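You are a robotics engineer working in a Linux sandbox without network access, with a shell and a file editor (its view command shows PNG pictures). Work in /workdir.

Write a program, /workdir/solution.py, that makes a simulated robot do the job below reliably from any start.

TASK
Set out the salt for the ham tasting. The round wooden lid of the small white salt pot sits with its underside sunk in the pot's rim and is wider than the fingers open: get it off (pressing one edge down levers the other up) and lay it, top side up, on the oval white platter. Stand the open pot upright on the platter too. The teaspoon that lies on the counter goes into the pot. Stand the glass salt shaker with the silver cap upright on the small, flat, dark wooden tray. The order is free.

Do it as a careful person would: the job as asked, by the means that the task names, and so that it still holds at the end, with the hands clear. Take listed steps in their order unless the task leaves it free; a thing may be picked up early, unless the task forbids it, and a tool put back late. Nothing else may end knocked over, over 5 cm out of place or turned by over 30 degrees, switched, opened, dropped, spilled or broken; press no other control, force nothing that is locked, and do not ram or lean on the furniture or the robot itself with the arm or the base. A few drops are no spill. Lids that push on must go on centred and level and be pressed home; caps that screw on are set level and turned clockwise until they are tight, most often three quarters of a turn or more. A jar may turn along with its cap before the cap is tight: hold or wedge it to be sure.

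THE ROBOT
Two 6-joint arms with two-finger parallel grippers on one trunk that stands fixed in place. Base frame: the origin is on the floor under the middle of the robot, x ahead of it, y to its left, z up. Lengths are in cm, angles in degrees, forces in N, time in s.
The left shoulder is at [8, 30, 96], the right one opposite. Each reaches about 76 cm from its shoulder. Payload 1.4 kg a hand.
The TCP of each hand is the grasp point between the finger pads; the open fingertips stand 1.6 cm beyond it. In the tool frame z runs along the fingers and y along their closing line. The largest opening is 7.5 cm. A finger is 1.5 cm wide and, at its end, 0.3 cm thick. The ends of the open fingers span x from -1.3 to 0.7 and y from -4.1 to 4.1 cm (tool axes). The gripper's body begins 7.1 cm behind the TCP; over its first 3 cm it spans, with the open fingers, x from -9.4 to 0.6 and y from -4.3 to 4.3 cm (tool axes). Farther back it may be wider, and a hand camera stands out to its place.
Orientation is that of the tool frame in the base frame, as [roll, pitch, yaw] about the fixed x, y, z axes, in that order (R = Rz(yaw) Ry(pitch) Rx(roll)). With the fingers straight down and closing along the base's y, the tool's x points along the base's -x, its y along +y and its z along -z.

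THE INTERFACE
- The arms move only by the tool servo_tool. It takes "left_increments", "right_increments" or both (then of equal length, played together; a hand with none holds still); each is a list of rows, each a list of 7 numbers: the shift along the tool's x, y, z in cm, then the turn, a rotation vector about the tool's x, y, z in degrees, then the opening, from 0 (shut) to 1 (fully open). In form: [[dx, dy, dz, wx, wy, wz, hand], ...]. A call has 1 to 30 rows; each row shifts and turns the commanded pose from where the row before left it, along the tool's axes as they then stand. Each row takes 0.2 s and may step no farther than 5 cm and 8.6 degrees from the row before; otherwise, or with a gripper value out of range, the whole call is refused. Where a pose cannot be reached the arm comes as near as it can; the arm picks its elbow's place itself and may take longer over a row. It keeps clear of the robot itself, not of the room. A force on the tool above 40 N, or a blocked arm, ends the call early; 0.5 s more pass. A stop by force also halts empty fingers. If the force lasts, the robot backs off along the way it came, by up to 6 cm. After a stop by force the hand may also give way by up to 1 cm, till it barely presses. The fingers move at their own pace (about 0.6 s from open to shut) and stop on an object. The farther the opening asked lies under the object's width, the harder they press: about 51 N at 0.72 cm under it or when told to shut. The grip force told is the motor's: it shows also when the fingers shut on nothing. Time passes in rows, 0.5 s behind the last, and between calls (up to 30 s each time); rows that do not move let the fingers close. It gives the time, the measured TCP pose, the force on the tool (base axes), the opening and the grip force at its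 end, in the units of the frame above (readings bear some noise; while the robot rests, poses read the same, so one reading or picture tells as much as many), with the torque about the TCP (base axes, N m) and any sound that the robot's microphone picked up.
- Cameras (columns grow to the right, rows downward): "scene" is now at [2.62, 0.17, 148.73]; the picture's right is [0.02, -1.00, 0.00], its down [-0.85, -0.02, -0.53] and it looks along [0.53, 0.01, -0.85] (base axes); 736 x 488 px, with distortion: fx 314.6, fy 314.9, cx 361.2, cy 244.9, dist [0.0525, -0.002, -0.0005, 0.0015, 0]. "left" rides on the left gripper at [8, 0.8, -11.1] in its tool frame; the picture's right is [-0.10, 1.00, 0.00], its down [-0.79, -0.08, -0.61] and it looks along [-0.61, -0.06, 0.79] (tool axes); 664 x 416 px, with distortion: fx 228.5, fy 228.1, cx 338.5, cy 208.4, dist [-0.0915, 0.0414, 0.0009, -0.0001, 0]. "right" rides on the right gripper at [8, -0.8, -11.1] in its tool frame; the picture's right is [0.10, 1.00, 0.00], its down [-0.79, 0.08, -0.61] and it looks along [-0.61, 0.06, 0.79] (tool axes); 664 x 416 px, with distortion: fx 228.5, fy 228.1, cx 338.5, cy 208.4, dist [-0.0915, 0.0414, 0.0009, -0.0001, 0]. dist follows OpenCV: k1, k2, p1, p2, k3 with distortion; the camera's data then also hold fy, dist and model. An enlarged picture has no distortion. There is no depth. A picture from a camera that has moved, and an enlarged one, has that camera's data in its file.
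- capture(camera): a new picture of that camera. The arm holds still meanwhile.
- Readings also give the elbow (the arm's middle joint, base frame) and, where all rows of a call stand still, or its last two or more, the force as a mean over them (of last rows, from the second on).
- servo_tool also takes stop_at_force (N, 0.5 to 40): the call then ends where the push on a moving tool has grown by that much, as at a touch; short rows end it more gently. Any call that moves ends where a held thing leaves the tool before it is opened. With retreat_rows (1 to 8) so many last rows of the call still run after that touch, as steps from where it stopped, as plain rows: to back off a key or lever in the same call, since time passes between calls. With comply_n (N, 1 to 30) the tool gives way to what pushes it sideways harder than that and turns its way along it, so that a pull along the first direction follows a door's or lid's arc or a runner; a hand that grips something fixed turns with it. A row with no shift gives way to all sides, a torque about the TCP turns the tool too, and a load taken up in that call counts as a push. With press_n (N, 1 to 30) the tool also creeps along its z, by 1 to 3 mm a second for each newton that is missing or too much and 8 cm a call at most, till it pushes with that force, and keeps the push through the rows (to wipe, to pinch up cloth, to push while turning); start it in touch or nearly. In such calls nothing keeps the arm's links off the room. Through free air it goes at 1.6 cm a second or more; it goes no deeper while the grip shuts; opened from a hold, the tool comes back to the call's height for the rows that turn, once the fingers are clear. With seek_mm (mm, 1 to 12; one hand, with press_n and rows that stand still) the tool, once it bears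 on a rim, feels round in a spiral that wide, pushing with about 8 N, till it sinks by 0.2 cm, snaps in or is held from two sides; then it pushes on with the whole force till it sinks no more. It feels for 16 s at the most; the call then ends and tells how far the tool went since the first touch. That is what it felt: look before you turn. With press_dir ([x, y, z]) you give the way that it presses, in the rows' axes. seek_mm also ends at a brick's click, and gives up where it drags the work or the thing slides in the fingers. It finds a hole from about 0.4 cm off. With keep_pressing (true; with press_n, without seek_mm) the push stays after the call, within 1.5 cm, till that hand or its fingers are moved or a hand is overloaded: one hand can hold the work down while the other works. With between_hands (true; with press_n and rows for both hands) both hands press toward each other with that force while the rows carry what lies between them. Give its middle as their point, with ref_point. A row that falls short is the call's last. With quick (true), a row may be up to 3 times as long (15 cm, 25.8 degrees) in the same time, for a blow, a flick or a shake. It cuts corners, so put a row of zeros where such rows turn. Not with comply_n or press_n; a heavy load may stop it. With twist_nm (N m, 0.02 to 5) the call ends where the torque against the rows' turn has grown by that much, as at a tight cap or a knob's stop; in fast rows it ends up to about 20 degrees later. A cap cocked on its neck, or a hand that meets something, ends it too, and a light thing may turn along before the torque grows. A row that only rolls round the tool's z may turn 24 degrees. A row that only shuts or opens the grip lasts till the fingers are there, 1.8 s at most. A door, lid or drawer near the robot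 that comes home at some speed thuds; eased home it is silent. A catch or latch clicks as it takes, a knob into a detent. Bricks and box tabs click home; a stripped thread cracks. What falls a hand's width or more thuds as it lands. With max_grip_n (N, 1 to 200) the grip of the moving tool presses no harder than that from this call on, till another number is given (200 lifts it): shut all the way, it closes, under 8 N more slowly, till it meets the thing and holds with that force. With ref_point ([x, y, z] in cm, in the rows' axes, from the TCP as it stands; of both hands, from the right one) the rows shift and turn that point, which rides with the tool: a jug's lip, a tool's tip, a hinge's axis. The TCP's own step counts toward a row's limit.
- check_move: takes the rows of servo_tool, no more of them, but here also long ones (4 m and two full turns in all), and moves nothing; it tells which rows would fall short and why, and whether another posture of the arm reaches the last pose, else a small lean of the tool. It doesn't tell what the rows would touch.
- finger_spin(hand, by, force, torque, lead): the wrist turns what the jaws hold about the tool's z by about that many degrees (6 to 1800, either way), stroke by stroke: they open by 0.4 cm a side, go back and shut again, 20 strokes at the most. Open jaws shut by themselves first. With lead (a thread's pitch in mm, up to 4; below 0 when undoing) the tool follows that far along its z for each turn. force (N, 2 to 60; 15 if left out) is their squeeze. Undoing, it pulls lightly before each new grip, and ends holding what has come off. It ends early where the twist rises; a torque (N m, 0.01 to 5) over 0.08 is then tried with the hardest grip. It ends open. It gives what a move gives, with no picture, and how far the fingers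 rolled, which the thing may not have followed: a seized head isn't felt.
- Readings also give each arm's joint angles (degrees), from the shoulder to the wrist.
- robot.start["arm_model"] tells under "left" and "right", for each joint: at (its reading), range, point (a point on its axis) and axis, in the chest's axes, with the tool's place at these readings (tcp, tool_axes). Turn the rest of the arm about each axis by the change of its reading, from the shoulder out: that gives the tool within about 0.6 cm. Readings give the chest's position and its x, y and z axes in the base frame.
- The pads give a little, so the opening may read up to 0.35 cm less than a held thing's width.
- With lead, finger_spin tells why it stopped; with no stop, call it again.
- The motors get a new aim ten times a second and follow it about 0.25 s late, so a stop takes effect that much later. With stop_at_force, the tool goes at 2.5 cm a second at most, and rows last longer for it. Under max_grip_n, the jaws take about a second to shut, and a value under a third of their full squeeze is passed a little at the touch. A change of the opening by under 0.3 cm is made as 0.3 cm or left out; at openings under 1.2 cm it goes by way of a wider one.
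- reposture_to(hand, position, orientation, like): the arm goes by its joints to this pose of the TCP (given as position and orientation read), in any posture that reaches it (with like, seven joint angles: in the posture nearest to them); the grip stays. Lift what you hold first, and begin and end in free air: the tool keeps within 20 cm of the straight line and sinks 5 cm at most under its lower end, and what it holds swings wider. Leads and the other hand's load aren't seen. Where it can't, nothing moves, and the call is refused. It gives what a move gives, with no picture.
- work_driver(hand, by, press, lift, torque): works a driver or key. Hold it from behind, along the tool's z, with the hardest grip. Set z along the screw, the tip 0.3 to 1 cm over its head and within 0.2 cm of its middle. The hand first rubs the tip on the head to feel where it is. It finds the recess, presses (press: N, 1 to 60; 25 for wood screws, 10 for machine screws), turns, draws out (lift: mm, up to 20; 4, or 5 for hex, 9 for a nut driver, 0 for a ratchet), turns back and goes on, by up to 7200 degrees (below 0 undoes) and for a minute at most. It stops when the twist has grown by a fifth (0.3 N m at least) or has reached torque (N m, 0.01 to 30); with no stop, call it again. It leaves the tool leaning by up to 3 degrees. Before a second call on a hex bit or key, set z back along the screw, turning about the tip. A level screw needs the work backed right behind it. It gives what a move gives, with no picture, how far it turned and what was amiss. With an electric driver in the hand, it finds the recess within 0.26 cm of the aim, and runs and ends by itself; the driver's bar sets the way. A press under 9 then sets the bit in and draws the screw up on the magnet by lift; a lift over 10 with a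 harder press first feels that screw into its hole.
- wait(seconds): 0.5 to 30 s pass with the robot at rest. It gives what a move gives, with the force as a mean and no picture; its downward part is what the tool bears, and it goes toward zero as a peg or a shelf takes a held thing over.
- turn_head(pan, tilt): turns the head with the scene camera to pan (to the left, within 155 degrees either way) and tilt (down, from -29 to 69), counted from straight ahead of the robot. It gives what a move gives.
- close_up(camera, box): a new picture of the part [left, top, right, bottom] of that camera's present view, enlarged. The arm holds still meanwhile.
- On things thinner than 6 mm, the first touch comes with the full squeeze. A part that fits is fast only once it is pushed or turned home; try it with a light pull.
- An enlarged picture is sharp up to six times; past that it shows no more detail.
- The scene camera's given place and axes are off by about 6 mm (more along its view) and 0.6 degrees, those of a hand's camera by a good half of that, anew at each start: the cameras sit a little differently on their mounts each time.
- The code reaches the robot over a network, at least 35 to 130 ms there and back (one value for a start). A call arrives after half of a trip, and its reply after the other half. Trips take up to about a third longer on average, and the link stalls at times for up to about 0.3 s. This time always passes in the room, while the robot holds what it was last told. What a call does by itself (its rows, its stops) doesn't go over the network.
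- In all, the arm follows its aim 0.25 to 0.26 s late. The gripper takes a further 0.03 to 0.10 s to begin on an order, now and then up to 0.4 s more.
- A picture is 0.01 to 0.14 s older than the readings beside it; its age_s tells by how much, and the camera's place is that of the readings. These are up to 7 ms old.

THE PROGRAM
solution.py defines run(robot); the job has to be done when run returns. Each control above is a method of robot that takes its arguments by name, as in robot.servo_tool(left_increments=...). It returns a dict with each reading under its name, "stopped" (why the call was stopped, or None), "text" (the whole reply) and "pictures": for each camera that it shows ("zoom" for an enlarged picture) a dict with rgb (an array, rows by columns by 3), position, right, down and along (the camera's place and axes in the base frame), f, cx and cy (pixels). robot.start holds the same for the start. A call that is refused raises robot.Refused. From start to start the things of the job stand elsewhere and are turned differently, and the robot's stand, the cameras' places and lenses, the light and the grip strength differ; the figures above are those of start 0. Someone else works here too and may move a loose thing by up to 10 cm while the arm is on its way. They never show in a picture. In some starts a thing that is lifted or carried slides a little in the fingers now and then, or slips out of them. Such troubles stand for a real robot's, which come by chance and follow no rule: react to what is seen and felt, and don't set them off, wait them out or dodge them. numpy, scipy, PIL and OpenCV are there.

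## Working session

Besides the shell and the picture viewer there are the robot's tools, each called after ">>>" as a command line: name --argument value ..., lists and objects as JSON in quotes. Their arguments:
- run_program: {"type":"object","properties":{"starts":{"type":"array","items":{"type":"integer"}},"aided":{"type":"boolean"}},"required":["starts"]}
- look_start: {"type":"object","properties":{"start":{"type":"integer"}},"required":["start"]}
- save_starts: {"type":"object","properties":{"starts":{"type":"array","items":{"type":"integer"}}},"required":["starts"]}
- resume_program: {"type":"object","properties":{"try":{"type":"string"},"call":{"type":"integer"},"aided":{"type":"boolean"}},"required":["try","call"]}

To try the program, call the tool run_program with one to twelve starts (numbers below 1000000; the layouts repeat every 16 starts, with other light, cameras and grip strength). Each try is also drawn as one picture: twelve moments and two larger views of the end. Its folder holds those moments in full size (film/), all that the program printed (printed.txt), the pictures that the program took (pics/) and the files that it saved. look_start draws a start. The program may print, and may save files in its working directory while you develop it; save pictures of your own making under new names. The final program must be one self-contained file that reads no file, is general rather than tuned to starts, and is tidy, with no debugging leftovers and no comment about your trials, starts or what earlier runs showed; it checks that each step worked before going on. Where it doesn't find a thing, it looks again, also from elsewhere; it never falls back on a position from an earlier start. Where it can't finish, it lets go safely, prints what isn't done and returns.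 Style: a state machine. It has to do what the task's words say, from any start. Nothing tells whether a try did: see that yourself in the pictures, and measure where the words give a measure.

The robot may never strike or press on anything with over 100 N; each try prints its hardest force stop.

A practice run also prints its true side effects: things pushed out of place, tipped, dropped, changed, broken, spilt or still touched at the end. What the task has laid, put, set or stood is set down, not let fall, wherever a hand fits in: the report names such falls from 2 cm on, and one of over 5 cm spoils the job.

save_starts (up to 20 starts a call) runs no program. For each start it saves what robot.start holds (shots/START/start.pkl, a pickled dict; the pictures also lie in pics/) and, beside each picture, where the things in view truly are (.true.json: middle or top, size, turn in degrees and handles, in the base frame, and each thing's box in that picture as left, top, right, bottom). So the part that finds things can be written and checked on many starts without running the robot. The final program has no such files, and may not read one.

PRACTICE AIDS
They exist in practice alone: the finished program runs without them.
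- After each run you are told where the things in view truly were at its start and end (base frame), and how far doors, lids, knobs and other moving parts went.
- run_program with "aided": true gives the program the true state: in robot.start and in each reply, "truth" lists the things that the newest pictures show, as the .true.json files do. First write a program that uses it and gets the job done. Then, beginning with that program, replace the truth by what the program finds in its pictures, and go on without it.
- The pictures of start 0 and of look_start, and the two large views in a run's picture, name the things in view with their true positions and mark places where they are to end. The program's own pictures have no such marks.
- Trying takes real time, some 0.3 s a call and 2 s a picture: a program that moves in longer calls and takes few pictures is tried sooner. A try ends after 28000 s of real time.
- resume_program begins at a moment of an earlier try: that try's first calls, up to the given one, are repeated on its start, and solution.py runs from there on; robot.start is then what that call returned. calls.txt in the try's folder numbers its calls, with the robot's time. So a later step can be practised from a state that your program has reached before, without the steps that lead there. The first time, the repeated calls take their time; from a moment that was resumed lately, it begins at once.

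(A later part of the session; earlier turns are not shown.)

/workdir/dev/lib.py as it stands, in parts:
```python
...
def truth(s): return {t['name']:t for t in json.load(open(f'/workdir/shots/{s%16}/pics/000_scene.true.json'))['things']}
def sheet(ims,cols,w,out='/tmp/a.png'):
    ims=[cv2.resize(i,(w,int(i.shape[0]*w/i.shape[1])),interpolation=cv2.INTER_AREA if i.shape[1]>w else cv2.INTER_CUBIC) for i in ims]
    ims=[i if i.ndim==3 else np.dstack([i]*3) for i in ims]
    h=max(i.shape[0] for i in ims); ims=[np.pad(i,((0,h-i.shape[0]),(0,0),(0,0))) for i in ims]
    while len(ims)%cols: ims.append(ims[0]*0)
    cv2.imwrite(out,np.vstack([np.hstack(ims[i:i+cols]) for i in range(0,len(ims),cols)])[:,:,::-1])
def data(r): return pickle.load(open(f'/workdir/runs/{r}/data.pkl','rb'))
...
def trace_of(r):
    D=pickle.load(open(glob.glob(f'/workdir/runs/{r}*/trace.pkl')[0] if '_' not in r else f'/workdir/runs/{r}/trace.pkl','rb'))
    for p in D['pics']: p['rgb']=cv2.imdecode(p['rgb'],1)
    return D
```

```bash
cd /workdir/dev; cat src/g_job.py lib.py last.sh p2.py
```

```text
# ---------------------------------------------------------------- the job

LOOSELY, CLOSELY = [1.5, 1.5, 1.5, 4, 4, 4], [0.6, 0.6, 0.6, 1.5, 1.5, 1.5]
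GRIP_WIDTHS = {"shaker": (3.6, 5.0), "lid": (0.8, 2.2), "spoon": (0.15, 1.3), "pot": (0.2, 1.8)}
TRIES = 4


class Job:
    """The state machine: every state is a method that returns the next one."""

    def __init__(self, robot):
        self.robot = robot
        self.arms = {hand: Arm(robot, hand) for hand in SIDE}
        self.head = Head(robot)
        self.things = {}
        self.tries = dict.fromkeys(GRIP_WIDTHS, 0)
        self.arm = self.plan = self.holding = self.held = self.taken_at = None

    def run(self):
        state = self.raise_hands
        while state:
            try:
                state = state()
            except (Setback, self.robot.Refused) as trouble:
                print(f"{state.__name__}: {trouble}")
                state = self.recover

    # ------------------------------------------------------------ shared moves

    def shape(self, name):
        if name == "pot":
            return CLOSED_POT if lid_on_pot(self.things) else OPEN_POT
        return {"lid": LID, "shaker": SHAKER, "spoon": SPOON, "tray": TRAY, "platter": PLATTER}[name]

    def posts(self, *without):
        return posts_of(self.things, self.holding, *without)

    def sight(self, name, least, first=True):
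        """Looks at a thing from the hand and takes the arm's bearings from it; tells whether it was there."""
        view, known = self.arm.look(), self.things[name]
        if self.holding:
            self.check_load(view)
        seen, share = view.find(self.shape(name), known, (2.8, 2.8) if first else (1.0, 1.0), LOOSELY if first else CLOSELY)
        trace("sight", name, view, self.shape(name), seen, share, known, self)
        if share >= least:
            self.arm.align(seen, known)
        return share >= least

    def approach(self, name, least, stages, gap):
        """Brings the empty hand up to a thing by stages, with a look before each."""
        self.arm.travel(stages[0], self.posts(), gap)
        for index, stage in enumerate(stages[1:]):
            if not self.sight(name, least, index == 0):
                raise Setback(f"the {name} is not where it was seen")
            self.arm.go(stage, within=0.15)

    def take(self, name, pose=None):
        """Shuts the fingers on a thing with this pose."""
        self.arm.grip(0)
        self.holding, self.taken_at = name, self.arm.pose
        self.held = self.arm.pose.inverse() @ (pose or self.things[name])
        self.check_grip()

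    def check_grip(self):
        narrowest, widest = GRIP_WIDTHS[self.holding]
        if not narrowest < self.arm.gap < widest:
            name, self.holding = self.holding, None
            raise Setback(f"the {name} is not in the fingers")

    def check_load(self, view):
        """Sees how the load sits in the fingers, and leaves it out of the view."""
        self.check_grip()
        shape = self.shape(self.holding)
        seen, share = view.find(shape, self.arm.pose @ self.held, (1.4, 1.4), [1, 1, 1, 8, 8, 8], 3)
        trace("held", self.holding, view, shape, seen, share, self.arm.pose @ self.held, self)
        if share > 0.45:
            self.held = self.arm.pose.inverse() @ seen
        view.hide(shape, self.arm.pose @ self.held)

    def carry(self, goal):
        load = self.held @ np.vstack([points[::3] for points, _ in self.shape(self.holding)])
        self.arm.carry(goal, self.posts(), load)
        self.check_grip()

    def bring_to(self, name, least, lookout):
        """Carries the load to where the hand sees the thing that is to take it; finds that anew if it has moved."""
        for _ in range(3):
            self.carry(lookout())
            if self.sight(name, least):
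                return
            self.carry(self.taken_at.moved(4 * UP))
            before = self.things[name]
            self.things[name] = self.head.find_again(name, self.shape(name), before) or before
            if np.linalg.norm(self.things[name].p - before.p) < 1:
                return
        raise Setback(f"the {name} keeps moving")

    def standing_on(self, spot, planned):
        """The hand's pose, near the planned one, with which the load stands upright on the spot."""
        hand = self.arm.hand
        R = spin(2, outward(hand, spot) - outward(hand, (planned @ self.held).p)) @ planned.R
        axis = np.cross(R @ self.held.R[:, 2], UP)
        for share in (1, 0.7, 0.4, 0):
            righted = rotation(share * np.degrees(axis)) @ R
            pose = Pose(spot - righted @ self.held.p, righted)
            if ease(hand, [pose], self.arm.gap, self.posts("tray", "spoon")) > 0.15:
                break
        return pose

    def let_go(self, opening, back):
        self.arm.grip(opening)
        self.holding = None
        self.arm.follow([self.arm.aim.backed(back)], 1.0)

    # ------------------------------------------------------------ states

    def raise_hands(self):
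        for hand, arm in self.arms.items():
            clear = [min(arm.aim.p[0], 28) - 2, arm.aim.p[1], COUNTER + 18]
            arm.follow([Pose(clear, tool(outward(hand, arm.aim.p) / 2, 60))], 3, 6)
            arm.park([])
            arm.look()
        return self.survey

    def survey(self):
        """Looks over the counter with the arms parked and picks the next thing to do."""
        if self.arm:
            self.arm.park(self.posts())
        self.things = self.head.survey(self.things)
        todo = undone(self.things)
        steps = {"shaker": (plan_shaker, self.take_shaker), "lid": (plan_lid, self.take_lid),
                 "spoon": (plan_spoon, self.take_spoon), "pot": (plan_pot_move, self.take_pot)}
        for name, (planner, state) in steps.items():
            if name in todo and self.tries[name] < TRIES and ready_for(name, self.things):
                self.tries[name] += 1
                self.plan = planner(self.things)[1]
                if self.plan:
                    self.arm = self.arms[self.plan[0]]
                    return state
        print("Not done: " + "; ".join(todo.values()) if todo else "The salt is set out.")
        return None

    def take_shaker(self):
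        grasp = self.plan[1]
        self.approach("shaker", 0.4, [grasp.backed(9), grasp.backed(4), grasp], FULL_GAP)
        self.take("shaker")
        return self.stand_shaker

    def stand_shaker(self):
        def place():
            return self.standing_on(self.things["tray"].p + TRAY_TOP * UP, self.plan[2])

        self.bring_to("tray", 0.45, lambda: place().moved(2.2 * UP - 4 * level(bearing(place().R[:, 2]))))
        if not self.arm.lower(place(), 1.8):
            raise Setback("nothing bears the shaker")
        self.arm.shift(0.4 * UP)
        self.let_go(FULL_GAP, 9)
        self.things["shaker"] = Pose(self.things["tray"].p + TRAY_TOP * UP)
        return self.survey

    def take_lid(self):
        """Slides the lower fingertip up the pot's wall, levers the lid's near edge up and grips it."""
        _, roll, heading, _, _ = self.plan
        foot, ahead = self.things["pot"].p, level(heading)

        def at(radius, height, pitch=HOOK_PITCH, gap=LID_GAP):
            return lid_pose(foot, heading, pitch, roll, radius, height, gap)

        self.approach("pot", 0.6, [at(11, 7), at(8.2, 5.2), at(7.0, 4.9)], LID_GAP)
        self.arm.follow([at(5.5, 4.9)], 0.4)
        self.arm.follow([at(5.5, 7.3)], 0.25)
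        self.arm.follow([at(2.6, 7.3)], 0.35)
        self.arm.follow([at(2.6, 7.6, LID_PITCH)], 0.35, 2.5)
        lid = Pose(foot + 0.6 * ahead + 7.3 * UP, spin(2, heading) @ spin(1, LID_PITCH))
        self.take("lid", lid)
        self.held.p[1] = -0.8 * np.sign(roll)
        self.things["lid"] = Pose(foot + 10 * UP)
        return self.lay_lid

    def lay_lid(self):
        """Sets the lid's far edge down, then eases the near one down the withdrawing finger."""
        _, roll, _, heading, end = self.plan

        def spot():
            return platter_spot(self.things["platter"], end, LID_OFF_MIDDLE)

        def place():
            R = tool(heading, LID_PITCH, roll)
            return Pose(spot() + 1.7 * UP - R @ self.held.p, R)

        self.bring_to("platter", 0.45, lambda: place().moved(4 * UP - 5 * level(heading)))
        self.arm.lower(place(), 0.5)
        self.arm.grip(LID_GAP)
        self.holding, middle = None, spot()
        for pitch, radius, height in ((30, 4.4, 1.0), (LEAVE_PITCH, 5.4, 0.4), (LEAVE_PITCH, 7.6, 1.0), (LEAVE_PITCH, 12, 7)):
            self.arm.follow([lid_pose(middle, heading, pitch, roll, radius, height)], 0.4 if radius < 10 else 1.0, 2.5)
            trace("leave", "lid", None, None, None, 0, None, self)
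        self.things["lid"] = Pose(middle)
        return self.survey

    def take_spoon(self):
        grasp = self.plan[1]
        self.approach("spoon", 0.55, [grasp.backed(6), grasp.moved(2.8 * UP), grasp.moved(2.6 * UP)], SPOON_GAP)
        self.arm.lower(grasp, 1.2, 0.4)
        self.arm.shift(0.5 * UP)
        self.take("spoon")
        return self.dip_spoon

    def dip_spoon(self):
        def place():
            return spoon_dipped(self.things["pot"].p, self.plan[2]) @ self.held.inverse()

        self.bring_to("pot", 0.45, lambda: place().moved(6 * UP))
        self.arm.lower(place(), 0.6, 0.4)
        self.let_go(SPOON_GAP, 6)
        self.things["spoon"] = spoon_dipped(self.things["pot"].p, self.plan[2])
        return self.survey

    def take_pot(self):
        grasp = self.plan[1]
        self.approach("pot", 0.5, [grasp.backed(8), grasp.backed(5.5).moved(UP), grasp.moved(3.5 * UP)], POT_GAP)
        self.arm.go(grasp, 0.7)
        self.take("pot")
        return self.stand_pot

    def stand_pot(self):
        def place():
            return self.standing_on(pot_spot(self.things), self.plan[2])

        self.bring_to("platter", 0.45, lambda: place().moved(4.5 * UP - 8 * level(bearing(place().R[:, 2]))))
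        self.carry(place().moved(3 * UP))
        if not self.arm.lower(place(), 2.0, 1.3):
            raise Setback("nothing bears the pot")
        self.arm.grip(POT_GAP)
        self.arm.shift(3.5 * UP)
        self.let_go(POT_GAP, 5)
        self.things["pot"] = Pose(pot_spot(self.things))
        return self.survey

    def recover(self):
        arm = self.arm
        if self.holding:
            return None
        arm.grip(max(arm.gap, 3.0))
        arm.follow([arm.aim.backed(5)], 1.0)
        return self.survey


def run(robot):
    Job(robot).run()
import glob,json,pickle,sys
for f in sorted(glob.glob('/workdir/dev/src/*.py')): exec(compile(open(f).read(),f,'exec'))
np.set_printoptions(precision=2,suppress=True,linewidth=200)
def load(f):
    d=json.load(open(f.replace('.png','.json'))); d={k:(np.array(v) if isinstance(v,list) else v) for k,v in d.items()}
    d['rgb']=cv2.imread(f)[:,:,::-1].copy(); return d
def truth(s): return {t['name']:t for t in json.load(open(f'/workdir/shots/{s%16}/pics/000_scene.true.json'))['things']}
def sheet(ims,cols,w,out='/tmp/a.png'):
    ims=[cv2.resize(i,(w,int(i.shape[0]*w/i.shape[1])),interpolation=cv2.INTER_AREA if i.shape[1]>w else cv2.INTER_CUBIC) for i in ims]
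    ims=[i if i.ndim==3 else np.dstack([i]*3) for i in ims]
    h=max(i.shape[0] for i in ims); ims=[np.pad(i,((0,h-i.shape[0]),(0,0),(0,0))) for i in ims]
    while len(ims)%cols: ims.append(ims[0]*0)
    cv2.imwrite(out,np.vstack([np.hstack(ims[i:i+cols]) for i in range(0,len(ims),cols)])[:,:,::-1])
def data(r): return pickle.load(open(f'/workdir/runs/{r}/data.pkl','rb'))
def tpose(t):
    c=np.array(t['centre']); return Pose([c[0],c[1],c[2]-t['size'][2]/2],spin(2,t.get('yaw',0)))
def draw(v,items,zoom=3,pad=15,size=None):
    """items: (shape,pose,colour)"""
    uvs=[v.project(p@v.outline(s,p,200)[0]) for s,p,c in items]
    a=np.vstack(uvs+[v.project(items[0][1].p)[None]]); lo=np.maximum(a.min(0)-pad,0).astype(int); hi=np.minimum(a.max(0)+pad,v.rgb.shape[1::-1]).astype(int)
    im=v.rgb[lo[1]:hi[1],lo[0]:hi[0]]
    if im.size==0: return np.zeros((size or 50,size or 50,3),np.uint8)
    if size: zoom=size/max(im.shape[:2])
    im=cv2.resize(np.clip(255*(im/255)**.7,0,255).astype(np.uint8),None,fx=zoom,fy=zoom,interpolation=cv2.INTER_CUBIC)
    for uv,(s,p,c) in zip(uvs,items):
        for q in (uv-lo+.5)*zoom-.5: cv2.circle(im,(int(q[0]*4),int(q[1]*4)),4,c,-1,cv2.LINE_AA,2)
    if size: im=np.pad(im,((0,max(0,size-im.shape[0])),(0,max(0,size-im.shape[1])),(0,0)))[:size,:size]
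    return im
SH={'salt bowl':'CLOSED_POT','teaspoon':'SPOON','salt shaker':'SHAKER','mill tray':'TRAY','serving platter':'PLATTER'}
def grid(r,step,rz=None):
    a=np.arange(-r,r+1e-6,step); z=np.arange(-rz,rz+1e-6,step) if rz else [0]
    return np.array(list(itertools.product(a,a,z)))
class Spy:
    """Wraps the robot; keeps the newest truth and all pictures."""
    def __init__(s,r): s.r=r; s.start=r.start; s.Refused=r.Refused; s.T={}; s.note(r.start); s.last=r.start; s.pics=[]
    def note(s,rep):
        for t in rep.get('truth') or []: s.T[t['name']]=t
    def __getattr__(s,n):
        f=getattr(s.r,n)
        def g(**k):
            rep=f(**k); s.note(rep)
            if 'time_s' in rep: s.last=rep
            if n in('capture','close_up'): s.pics+=list(rep['pictures'].values())
            return rep
        return g
    def tell(s,*names): return ' | '.join('%s %s t%.0f'%(n[-4:],np.array(s.T[n]['centre']),s.T[n].get('tilt',0)) for n in names)
def aided_posts(C): return [(*C['salt bowl'][:2],6.3,97.3),(*C['salt shaker'][:2],2.3,104)]+[(C['serving platter'][0],C['serving platter'][1]+d,12,92.8) for d in(-6,6)]
def begin(robot):
    robot=Spy(robot); C={n:np.array(t['centre']) for n,t in robot.T.items()}
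    arms={h:Arm(robot,h) for h in SIDE}
    for a in arms.values():
        a.follow([Pose([min(a.aim.p[0],28)-2,a.aim.p[1],108],tool(bearing(a.aim.p-shoulder(a.hand))*.5,60))],3,6); a.park([])
    robot.turn_head(pan=bearing((C['serving platter']+C['teaspoon'])/2+[-3,-6,0]),tilt=48)
    return robot,arms,C,aided_posts(C)
NAMES={'pot':'salt bowl','lid':'salt bowl lid','spoon':'teaspoon','shaker':'salt shaker','tray':'mill tray','platter':'serving platter'}
def things_of(T):
    out={n:tpose(T[m]) for n,m in NAMES.items() if m in T}
    for n in('pot','lid','shaker'):
        if n in out: out[n].R=np.eye(3)
    return out
TR={'ims':[],'recs':[]}
def trace(tag,name,view,shape,seen,share,known,job):
    r=job.robot; a=job.arm
    if view is None:
        print('  %s t%.0f tcp %s lag %s'%(tag,r.last['time_s'],a.pose.p,a.aim.p-a.pose.p),r.tell(NAMES[name])); return
    print('  %s %s t%.0f q%.2f d %s rot %s gap %.2f'%(tag,name,r.last['time_s'],share,seen.p-known.p,rotation_vector(seen.R@known.R.T),a.gap),r.tell(NAMES[name]) if NAMES[name] in r.T else '')
    im=np.clip(255*(view.rgb/255)**.7,0,255).astype(np.uint8)
    for q in view.project(seen@view.outline(shape,seen,120)[0]): cv2.circle(im,(int(q[0]),int(q[1])),1,(0,255,0),-1)
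    cv2.putText(im,'%s %s %.2f'%(tag,name,share),(5,400),0,1,(255,255,0),2); TR['ims'].append(im[:,80:-80])
    TR['recs'].append(dict(tag=tag,name=name,pic=len(r.pics)-1,camera=(view.camera.p,view.camera.R),usable=np.packbits(view.usable>0),known=(known.p,known.R),seen=(seen.p,seen.R),tcp=(a.pose.p,a.pose.R),gap=a.gap,T=dict(r.T)))
def true_things(T):
    th=things_of(T)
    if 'spoon' in th:
        t=T['teaspoon']; R=spin(2,t['yaw'])@spin(1,t.get('tilt',0)); th['spoon']=Pose(np.array(t['centre'])-.7*R[:,2],R)
    return th
class AidedHead:
    def __init__(s,robot): s.robot=robot; s.turned=False
    def survey(s,things):
        r=s.robot; C={n:np.array(t['centre']) for n,t in r.T.items()}; mid=C['serving platter']+[-12,-8,0]
        if not s.turned: r.turn_head(pan=bearing(mid),tilt=48); s.turned=True
        v=View(r.capture(camera='scene')['pictures']['scene'])
        def zoom(c,half):
            uv=v.project(c); k=half*v.scale(c); r.close_up(camera='scene',box=[int(b) for b in (max(0,uv[0]-1.5*k),max(0,uv[1]-k),min(736,uv[0]+1.5*k),min(488,uv[1]+k))])
        zoom(mid,26); TR['ims'].append(r.pics[-1]['rgb'][:416*486//416,70:-70])
        print('survey t%.0f'%r.last['time_s'],r.tell(*NAMES.values())); TR['recs'].append(dict(tag='survey',pic=len(r.pics)-1,T=dict(r.T)))
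        return true_things(r.T)
    def find_again(s,name,shape,before):
        s.robot.capture(camera='scene'); return true_things(s.robot.T)[name]
def debug_run(robot):
    robot=Spy(robot)
    try: Job(robot).run()
    finally:
        if TR['ims']: sheet(TR['ims'],6,300,'seq.png')
        for p in robot.pics: p['rgb']=cv2.imencode('.png',p['rgb'])[1]
        pickle.dump(dict(recs=TR['recs'],pics=robot.pics),open('trace.pkl','wb')); print('\n'*3000)
def trace_of(r):
    D=pickle.load(open(glob.glob(f'/workdir/runs/{r}*/trace.pkl')[0] if '_' not in r else f'/workdir/runs/{r}/trace.pkl','rb'))
    for p in D['pics']: p['rgb']=cv2.imdecode(p['rgb'],1)
    return D
#!/bin/bash
# prints the newest runs' output
n=$(ls /workdir/runs | tail -1 | cut -c1-3)
for d in /workdir/runs/${n}_*; do echo "== $d"; grep -v '^$' $d/printed.txt | cut -c1-${1:-220}; [ -f $d/seq.png ] && cp $d/seq.png /tmp/a.png; done; true
from lib import *
import time
for s in range(16):
    try: th=things_of(truth(s)); assert len(th)==6
    except AssertionError: print(s,'missing'); continue
    t=time.time(); m,(h,g,p)=plan_shaker(th); o='%2d sh %.2f %s q5 %.0f'%(s,m,h[0],joints_at(h,g)[0][4])
    th['shaker']=Pose(th['tray'].p+.9*UP)
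    m,c=plan_lid(th); o+=' | lid %.2f %s'%(m,(c[0][0],c[1],round(c[2]),round(c[3]),c[4]))
    th['lid']=Pose(platter_spot(th['platter'],c[4],7.3)); end=c[4]
    m,c=plan_spoon(th); o+=' | spoon %.2f %s tilt %.0f hd %d'%(m,c[0][0],180-c[1].tilt(),c[2]) if c else ' NO SPOON'
    if c: th['spoon']=spoon_dipped(th['pot'].p,c[2])
    m,c=plan_pot(th,platter_spot(th['platter'],-end,5.8)); o+=' | pot %.2f %s pitch %.0f'%(m,c[0][0],c[1].tilt()-90) if c else ' NO POT'
    print(o,'%.1fs'%(time.time()-t))
```

View /workdir/start0/pics/000_scene.png

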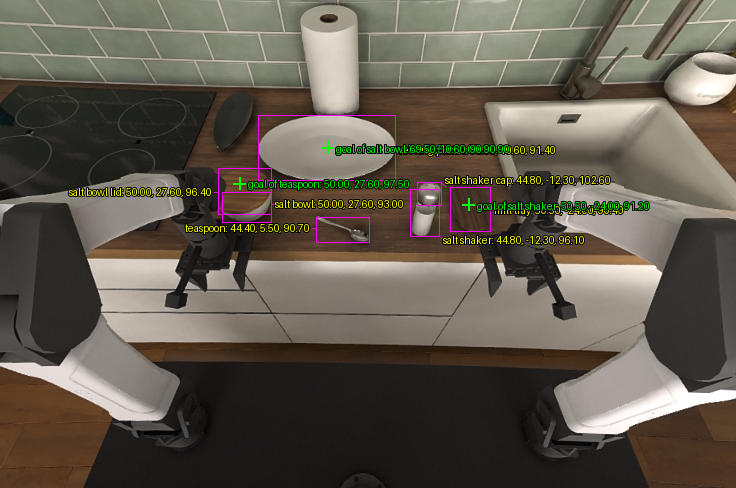

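```bash
cd /workdir/dev; cat probe1.py; ls ../runs; python -c "
from lib import *
D=data('013_start17'); print(D.keys()); print(D['pics'].keys()); 
for k,p in D['pics'].items(): print(k,p['rgb'].shape,p['f'])
for s in range(16):
    T=truth(s); print(s,' '.join('%s %s'%(n[-6:],np.round(T[n]['centre'][:2])) for n in ['salt bowl','teaspoon','salt shaker','mill tray','serving platter'] if n in T), round(T['serving platter']['yaw']), round(T['mill tray']['yaw']))
print(list(T))
"
```

```text
import sys; sys.path.insert(0,'/workdir/dev')
from lib import *
import base
def run(robot):
    T={t['name']:t for t in robot.start['truth']}; C={n:np.array(t['centre']) for n,t in T.items()}
    arms={h:Arm(robot,h) for h in SIDE}; D={'truth':T,'pics':{}}
    for a in arms.values():
        a.follow([Pose([min(a.aim.p[0],28)-2,a.aim.p[1],108],tool(bearing(a.aim.p-shoulder(a.hand))*.5,60))],3,6); a.park([])
    mid=(C['serving platter']+C['teaspoon'])/2+[-3,-6,0]
    robot.turn_head(pan=bearing(mid),tilt=48)
    def cap(name,cam,box=None):
        r=robot.capture(camera=cam) if box is None else robot.close_up(camera=cam,box=[int(b) for b in box])
        p=r['pictures'][cam if box is None else 'zoom']
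        if cam!='scene': p['tcp']=(arms[cam].pose.p,arms[cam].pose.R); p['hand']=cam; p['gap']=arms[cam].gap
        D['pics'][name]=p; return p
    pic=cap('scene','scene')
    def zoom(name,c,half):
        uv=base.project(pic,c); r=half*pic['f']/((c-pic['position'])@pic['along'])
        cap(name,'scene',[max(0,uv[0]-1.5*r),max(0,uv[1]-r),min(736,uv[0]+1.5*r),min(488,uv[1]+r)])
    zoom('all',mid,28)
    for n,half in (('salt bowl',9),('teaspoon',9),('salt shaker',10),('mill tray',9),('serving platter',15)): zoom(n,C[n],half)
    for h in SIDE: cap('park_'+h,h)
    posts=[(*C['salt bowl'][:2],6.3,97.3),(*C['salt shaker'][:2],2.3,104)]+[(C['serving platter'][0],C['serving platter'][1]+d,12,92.8) for d in(-6,6)]
    def visit(name,cands,gap):
        sc=[(min(joint_room(h,P)/8,1,clearance(h,P,gap,posts)/2)-cost,i) for i,(h,P,cost) in enumerate(cands)]
        s,i=max(sc); h,P,_=cands[i]
        if joint_room(h,P)<2 or clearance(h,P,gap,posts)<1.5: print('skip',name); return
        print(name,h,round(s,2),joints_at(h,P)[0],clearance(h,P,gap,posts))
        for o in arms.values():
            if o.hand!=h and o.aim.p[1]*SIDE[o.hand]<44: o.park(posts)
        a=arms[h]; a.travel(P,posts,gap); print('   miss',a.pose.p-P.p); a.settle(P); print('   miss',a.pose.p-P.p); cap(name,h)
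        return a
    c=C['salt shaker']+[0,0,1.5]
    visit('h_shaker',[(h,Pose(c,tool(bearing(c-shoulder(h))+d,p)).backed(8),abs(d)/200+abs(p-45)/100+(h=='left')*.1) for h in SIDE for d in(0,20,-20) for p in(35,45,55)],7.5)
    c=C['mill tray']+[0,0,9]
    visit('h_tray',[(h,Pose(c-8*level(bearing(c-shoulder(h))+d),tool(bearing(c-shoulder(h))+d,p)),abs(d)/200+abs(p-45)/100+(h=='left')*.1) for h in SIDE for d in(0,20,-20,40,-40) for p in(35,45,55)],7.5)
    c=C['salt bowl lid']
    visit('h_lid',[(h,Pose(c-11*level(bearing(c-shoulder(h))+d)+[0,0,2],tool(bearing(c-shoulder(h))+d,15,r)),abs(d)/200) for h in SIDE for d in(0,20,-20,40,-40) for r in(90,-90)],4)
    a=[a for a in arms.values() if abs(a.aim.p[1])<44 or a.aim.p[0]>22][0]
    a.go(a.aim.moved(2.5*level(bearing(a.aim.R[:,2]))+[0,0,-1])); cap('h_lid2',a.hand)
    c=np.array(T['teaspoon']['handles'][0])+[0,0,6]; y=T['teaspoon']['yaw']
    visit('h_spoon',[(h,Pose(c,tool(y+d,p)),abs(p-90)/100) for h in SIDE for d in(0,180) for p in(60,70,80,90,100,110,120)],5)
    c=C['serving platter']+[-8,0,9]
    visit('h_platter',[(h,Pose(c,tool(bearing(c-shoulder(h)),p)),abs(p-38)/100) for h in SIDE for p in(30,38)],5)
    pickle.dump(D,open('data.pkl','wb')); print('\n'*3000)
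002_start1
003_start0
004_start0
005_start13
006_start13
007_start13
008_start13
009_start13
010_start13
011_start13
012_start8
012_start9
013_start17
013_start18
013_start19
013_start20
013_start21
013_start22
013_start23
013_start26
014_start8
015_start8
016_start8
017_start8
dict_keys(['truth', 'pics'])
dict_keys(['scene', 'all', 'salt bowl', 'teaspoon', 'salt shaker', 'mill tray', 'serving platter', 'park_left', 'park_right', 'h_shaker', 'h_tray', 'h_lid', 'h_lid2', 'h_spoon', 'h_platter'])
scene (488, 736, 3) 325.9
all (486, 736, 3) 691.5
salt bowl (486, 736, 3) 2091.0
teaspoon (486, 736, 3) 2011.8
salt shaker (486, 736, 3) 1710.0
mill tray (486, 736, 3) 1968.6
serving platter (486, 736, 3) 1448.6
park_left (416, 664, 3) 228.5
park_right (416, 664, 3) 228.5
h_shaker (416, 664, 3) 228.5
h_tray (416, 664, 3) 228.5
h_lid (416, 664, 3) 228.5
h_lid2 (416, 664, 3) 228.5
h_spoon (416, 664, 3) 228.5
h_platter (416, 664, 3) 228.5
0 t bowl [50. 28.] aspoon [44.  6.] shaker [ 45. -12.] l tray [ 50. -24.] latter [70. 11.] -90 7
1 t bowl [50. 35.] aspoon [46. 16.] shaker [48.  3.] l tray [ 49. -16.] latter [70. 18.] -90 -46
2 t bowl [42. 17.] aspoon [39. -2.] shaker [ 45. -14.] l tray [ 52. -29.] latter [61.  0.] -90 -128
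3 t bowl [50.  4.] aspoon [45. -7.] shaker [ 52. -22.] l tray [ 48. -35.] latter [ 70. -13.] -90 -81
4 t bowl [45. 13.] aspoon [40. -2.] shaker [ 39. -13.] l tray [ 50. -33.] latter [64. -4.] -90 34
5 t bowl [47. 32.] aspoon [46. 18.] shaker [45.  3.] l tray [ 57. -14.] latter [66. 15.] -90 -18
6 t bowl [46. 12.] aspoon [47. -7.] shaker [ 42. -26.] l tray [ 58. -31.] latter [65. -5.] -90 165
7 t bowl [44. 22.] aspoon [43.  4.] shaker [46. -8.] l tray [ 65. -22.] latter [63.  5.] -90 -1
8 t bowl [45.  2.] aspoon [ 43. -15.] shaker [ 38. -28.] l tray [ 53. -38.] latter [ 64. -15.] -90 0
9 t bowl [40. 16.] aspoon [ 37. -11.] shaker [ 41. -20.] l tray [ 59. -33.] latter [60. -1.] -90 52
10 t bowl [ 50. -12.] aspoon [ 49. -34.] shaker [ 43. -43.] l tray [ 48. -55.] latter [ 70. -29.] -90 -71
11 t bowl [50. -0.] aspoon [ 43. -16.] shaker [ 47. -30.] l tray [ 58. -40.] latter [ 70. -18.] -90 0
12 t bowl [50. 28.] aspoon [46. 11.] shaker [ 44. -14.] l tray [ 64. -15.] latter [70. 11.] -90 -15
13 t bowl [50. 10.] aspoon [45. -3.] shaker [ 43. -13.] l tray [ 47. -26.] latter [70. -7.] -90 98
14 t bowl [50. -1.] aspoon [ 48. -18.] shaker [ 43. -31.] l tray [ 45. -47.] latter [ 70. -18.] -90 61
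15 t bowl [50. 33.] aspoon [49. 16.] shaker [47. -2.] l tray [58. -7.] latter [70. 16.] -90 0
['salt bowl lid', 'serving platter', 'teaspoon', 'salt bowl', 'salt shaker', 'mill tray', 'hob four zone key', 'hob three zone key', 'salt shaker cap', 'hob two zone key', 'hob one zone key', 'sink cupboard door']
```

```bash
cd /workdir/dev; python -c "
from lib import *
R=['012_start8','012_start9']+['013_start%d'%s for s in (17,18,19,20,21,22,23,26)]
ims=[data(r)['pics']['all']['rgb'] for r in R]+[data(r)['pics']['scene']['rgb'] for r in (R[0],R[-1])]
sheet(ims,3,560)"
```

```text
(no output)
```

View /tmp/a.png

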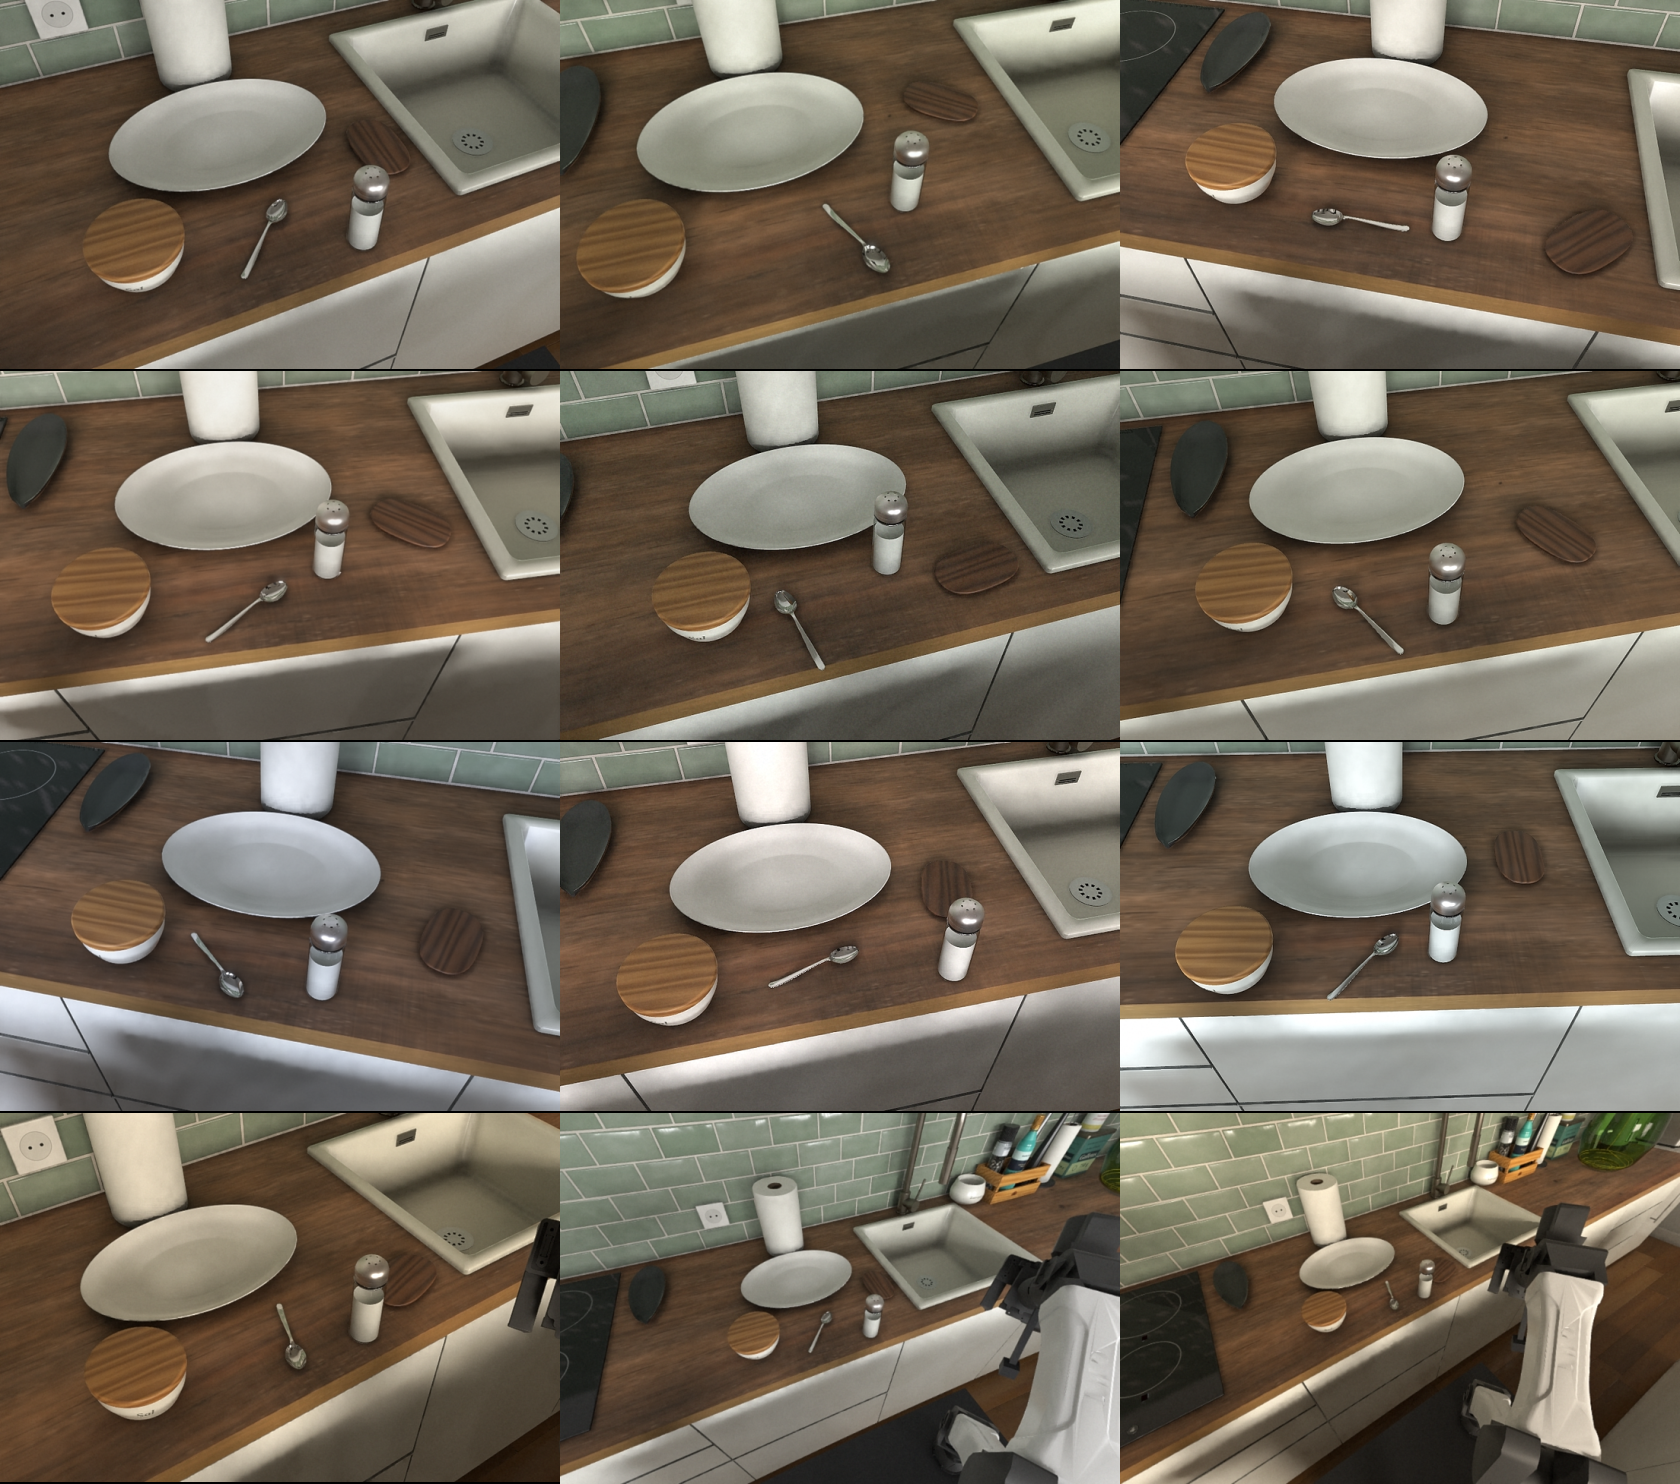

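```bash
cd /workdir/dev; python -c "
from lib import *
D=trace_of('015_start8')
S=[r for r in D['recs'] if r['tag']=='survey']
sheet([D['pics'][r['pic']]['rgb'] for r in S[1:]],2,800)
for r in S: print(r['T']['teaspoon'])
print(S[-1]['T'].keys())
"; head -c 1500 ../runs/015_start8/calls.txt; ls ../runs/015_start8 ../runs/015_start8/film | head -40; nproc
```

```text
{'name': 'teaspoon', 'centre': [43.0, -14.8, 90.7], 'size': [14.0, 2.9, 1.4], 'yaw': -45.0, 'tilt': 0, 'foot_top_z': [90.0, 91.4], 'handles': [[41.6, -13.4, 90.7]]}
{'name': 'teaspoon', 'centre': [43.0, -14.8, 90.7], 'size': [14.0, 2.9, 1.4], 'yaw': -45.0, 'tilt': 0, 'foot_top_z': [90.0, 91.4], 'handles': [[41.6, -13.4, 90.7]]}
{'name': 'teaspoon', 'centre': [43.0, -14.8, 90.7], 'size': [14.0, 2.9, 1.4], 'yaw': -45.0, 'tilt': 0, 'foot_top_z': [90.0, 91.4], 'handles': [[41.6, -13.4, 90.7]]}
{'name': 'teaspoon', 'centre': [46.0, 3.6, 94.8], 'size': [14.0, 2.9, 1.4], 'yaw': -122.0, 'tilt': 28, 'foot_top_z': [90.9, 98.7], 'handles': [[46.9, 5.1, 95.7]]}
{'name': 'teaspoon', 'centre': [65.9, -23.7, 95.2], 'size': [14.0, 2.9, 1.4], 'yaw': 69.0, 'tilt': 36, 'foot_top_z': [90.5, 99.9], 'handles': [[65.4, -25.2, 96.3]]}
dict_keys(['salt bowl lid', 'serving platter', 'teaspoon', 'salt bowl', 'salt shaker', 'mill tray', 'salt shaker cap', 'hob four zone key', 'hob three zone key', 'hob top drawer', 'hob two zone key', 'hob one zone key', 'hob plus key', 'hob minus key', 'hob power key', 'big kitchen roll', 'linen top drawer', 'spoon rest'])
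1 2.1 s servo_tool
2 4.7 s servo_tool
3 4.8 s capture
4 7.1 s servo_tool
5 9.7 s servo_tool
6 10.0 s capture
7 11.5 s turn_head
8 11.6 s capture
9 11.8 s close_up
10 17.2 s servo_tool
11 17.3 s capture
12 19.3 s servo_tool
13 20.3 s servo_tool
14 20.4 s capture
15 22.1 s servo_tool
16 22.9 s servo_tool
17 25.2 s servo_tool
18 26.4 s servo_tool
19 27.3 s servo_tool
20 29.9 s servo_tool
21 30.8 s servo_tool
22 30.9 s capture
23 32.9 s servo_tool
24 33.7 s servo_tool
25 35.0 s servo_tool
26 35.8 s servo_tool
27 37.0 s servo_tool
28 38.2 s servo_tool
29 39.5 s servo_tool
30 40.7 s servo_tool
31 41.5 s servo_tool
32 43.7 s servo_tool
33 46.4 s servo_tool
34 50.0 s servo_tool
35 50.1 s capture
36 50.4 s close_up
37 57.4 s servo_tool
38 58.2 s servo_tool
39 58.4 s capture
40 60.1 s servo_tool
41 60.9 s servo_tool
42 61.8 s servo_tool
43 62.6 s servo_tool
44 62.7 s capture
45 64.1 s servo_tool
46 64.9 s servo_tool
47 65.7 s servo_tool
48 66.5 s servo_tool
49 68.0 s servo_tool
50 70.6 s servo_tool
51 73.0 s servo_tool
52 74.6 s servo_tool
53 76.8 s servo_tool
54 77.9 s servo_tool
55 78.7 s servo_tool
56 82.1 s servo_tool
57 82.9 s servo_tool
58 83.8 s servo_tool
59 83.9 s capture
60 86.3 s servo_tool
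61 87.2 s servo_tool
62 88.4 s servo_tool
63 89.2 s servo_tool
64 90.4 s servo_tool
65 91.7 s servo_tool
66 93.9 s servo_tool
67 96.4 s servo_tool
68 98.0 s servo_tool
69 99.8 s servo_tool
70 102.0 s servo_tool
71 107.3 s servo_tool
72 107.4 s capture
73 107.6 s close_up
74 114.0 s servo_../runs/015_start8:
calls.txt
film
film.png
pics
printed.txt
seq.png
solution.py
trace.pkl

../runs/015_start8/film:
00_0s.png
01_17s.png
02_35s.png
03_57s.png
04_73s.png
05_89s.png
06_107s.png
07_129s.png
08_144s.png
09_177s.png
10_212s.png
11_232s.png
2
```

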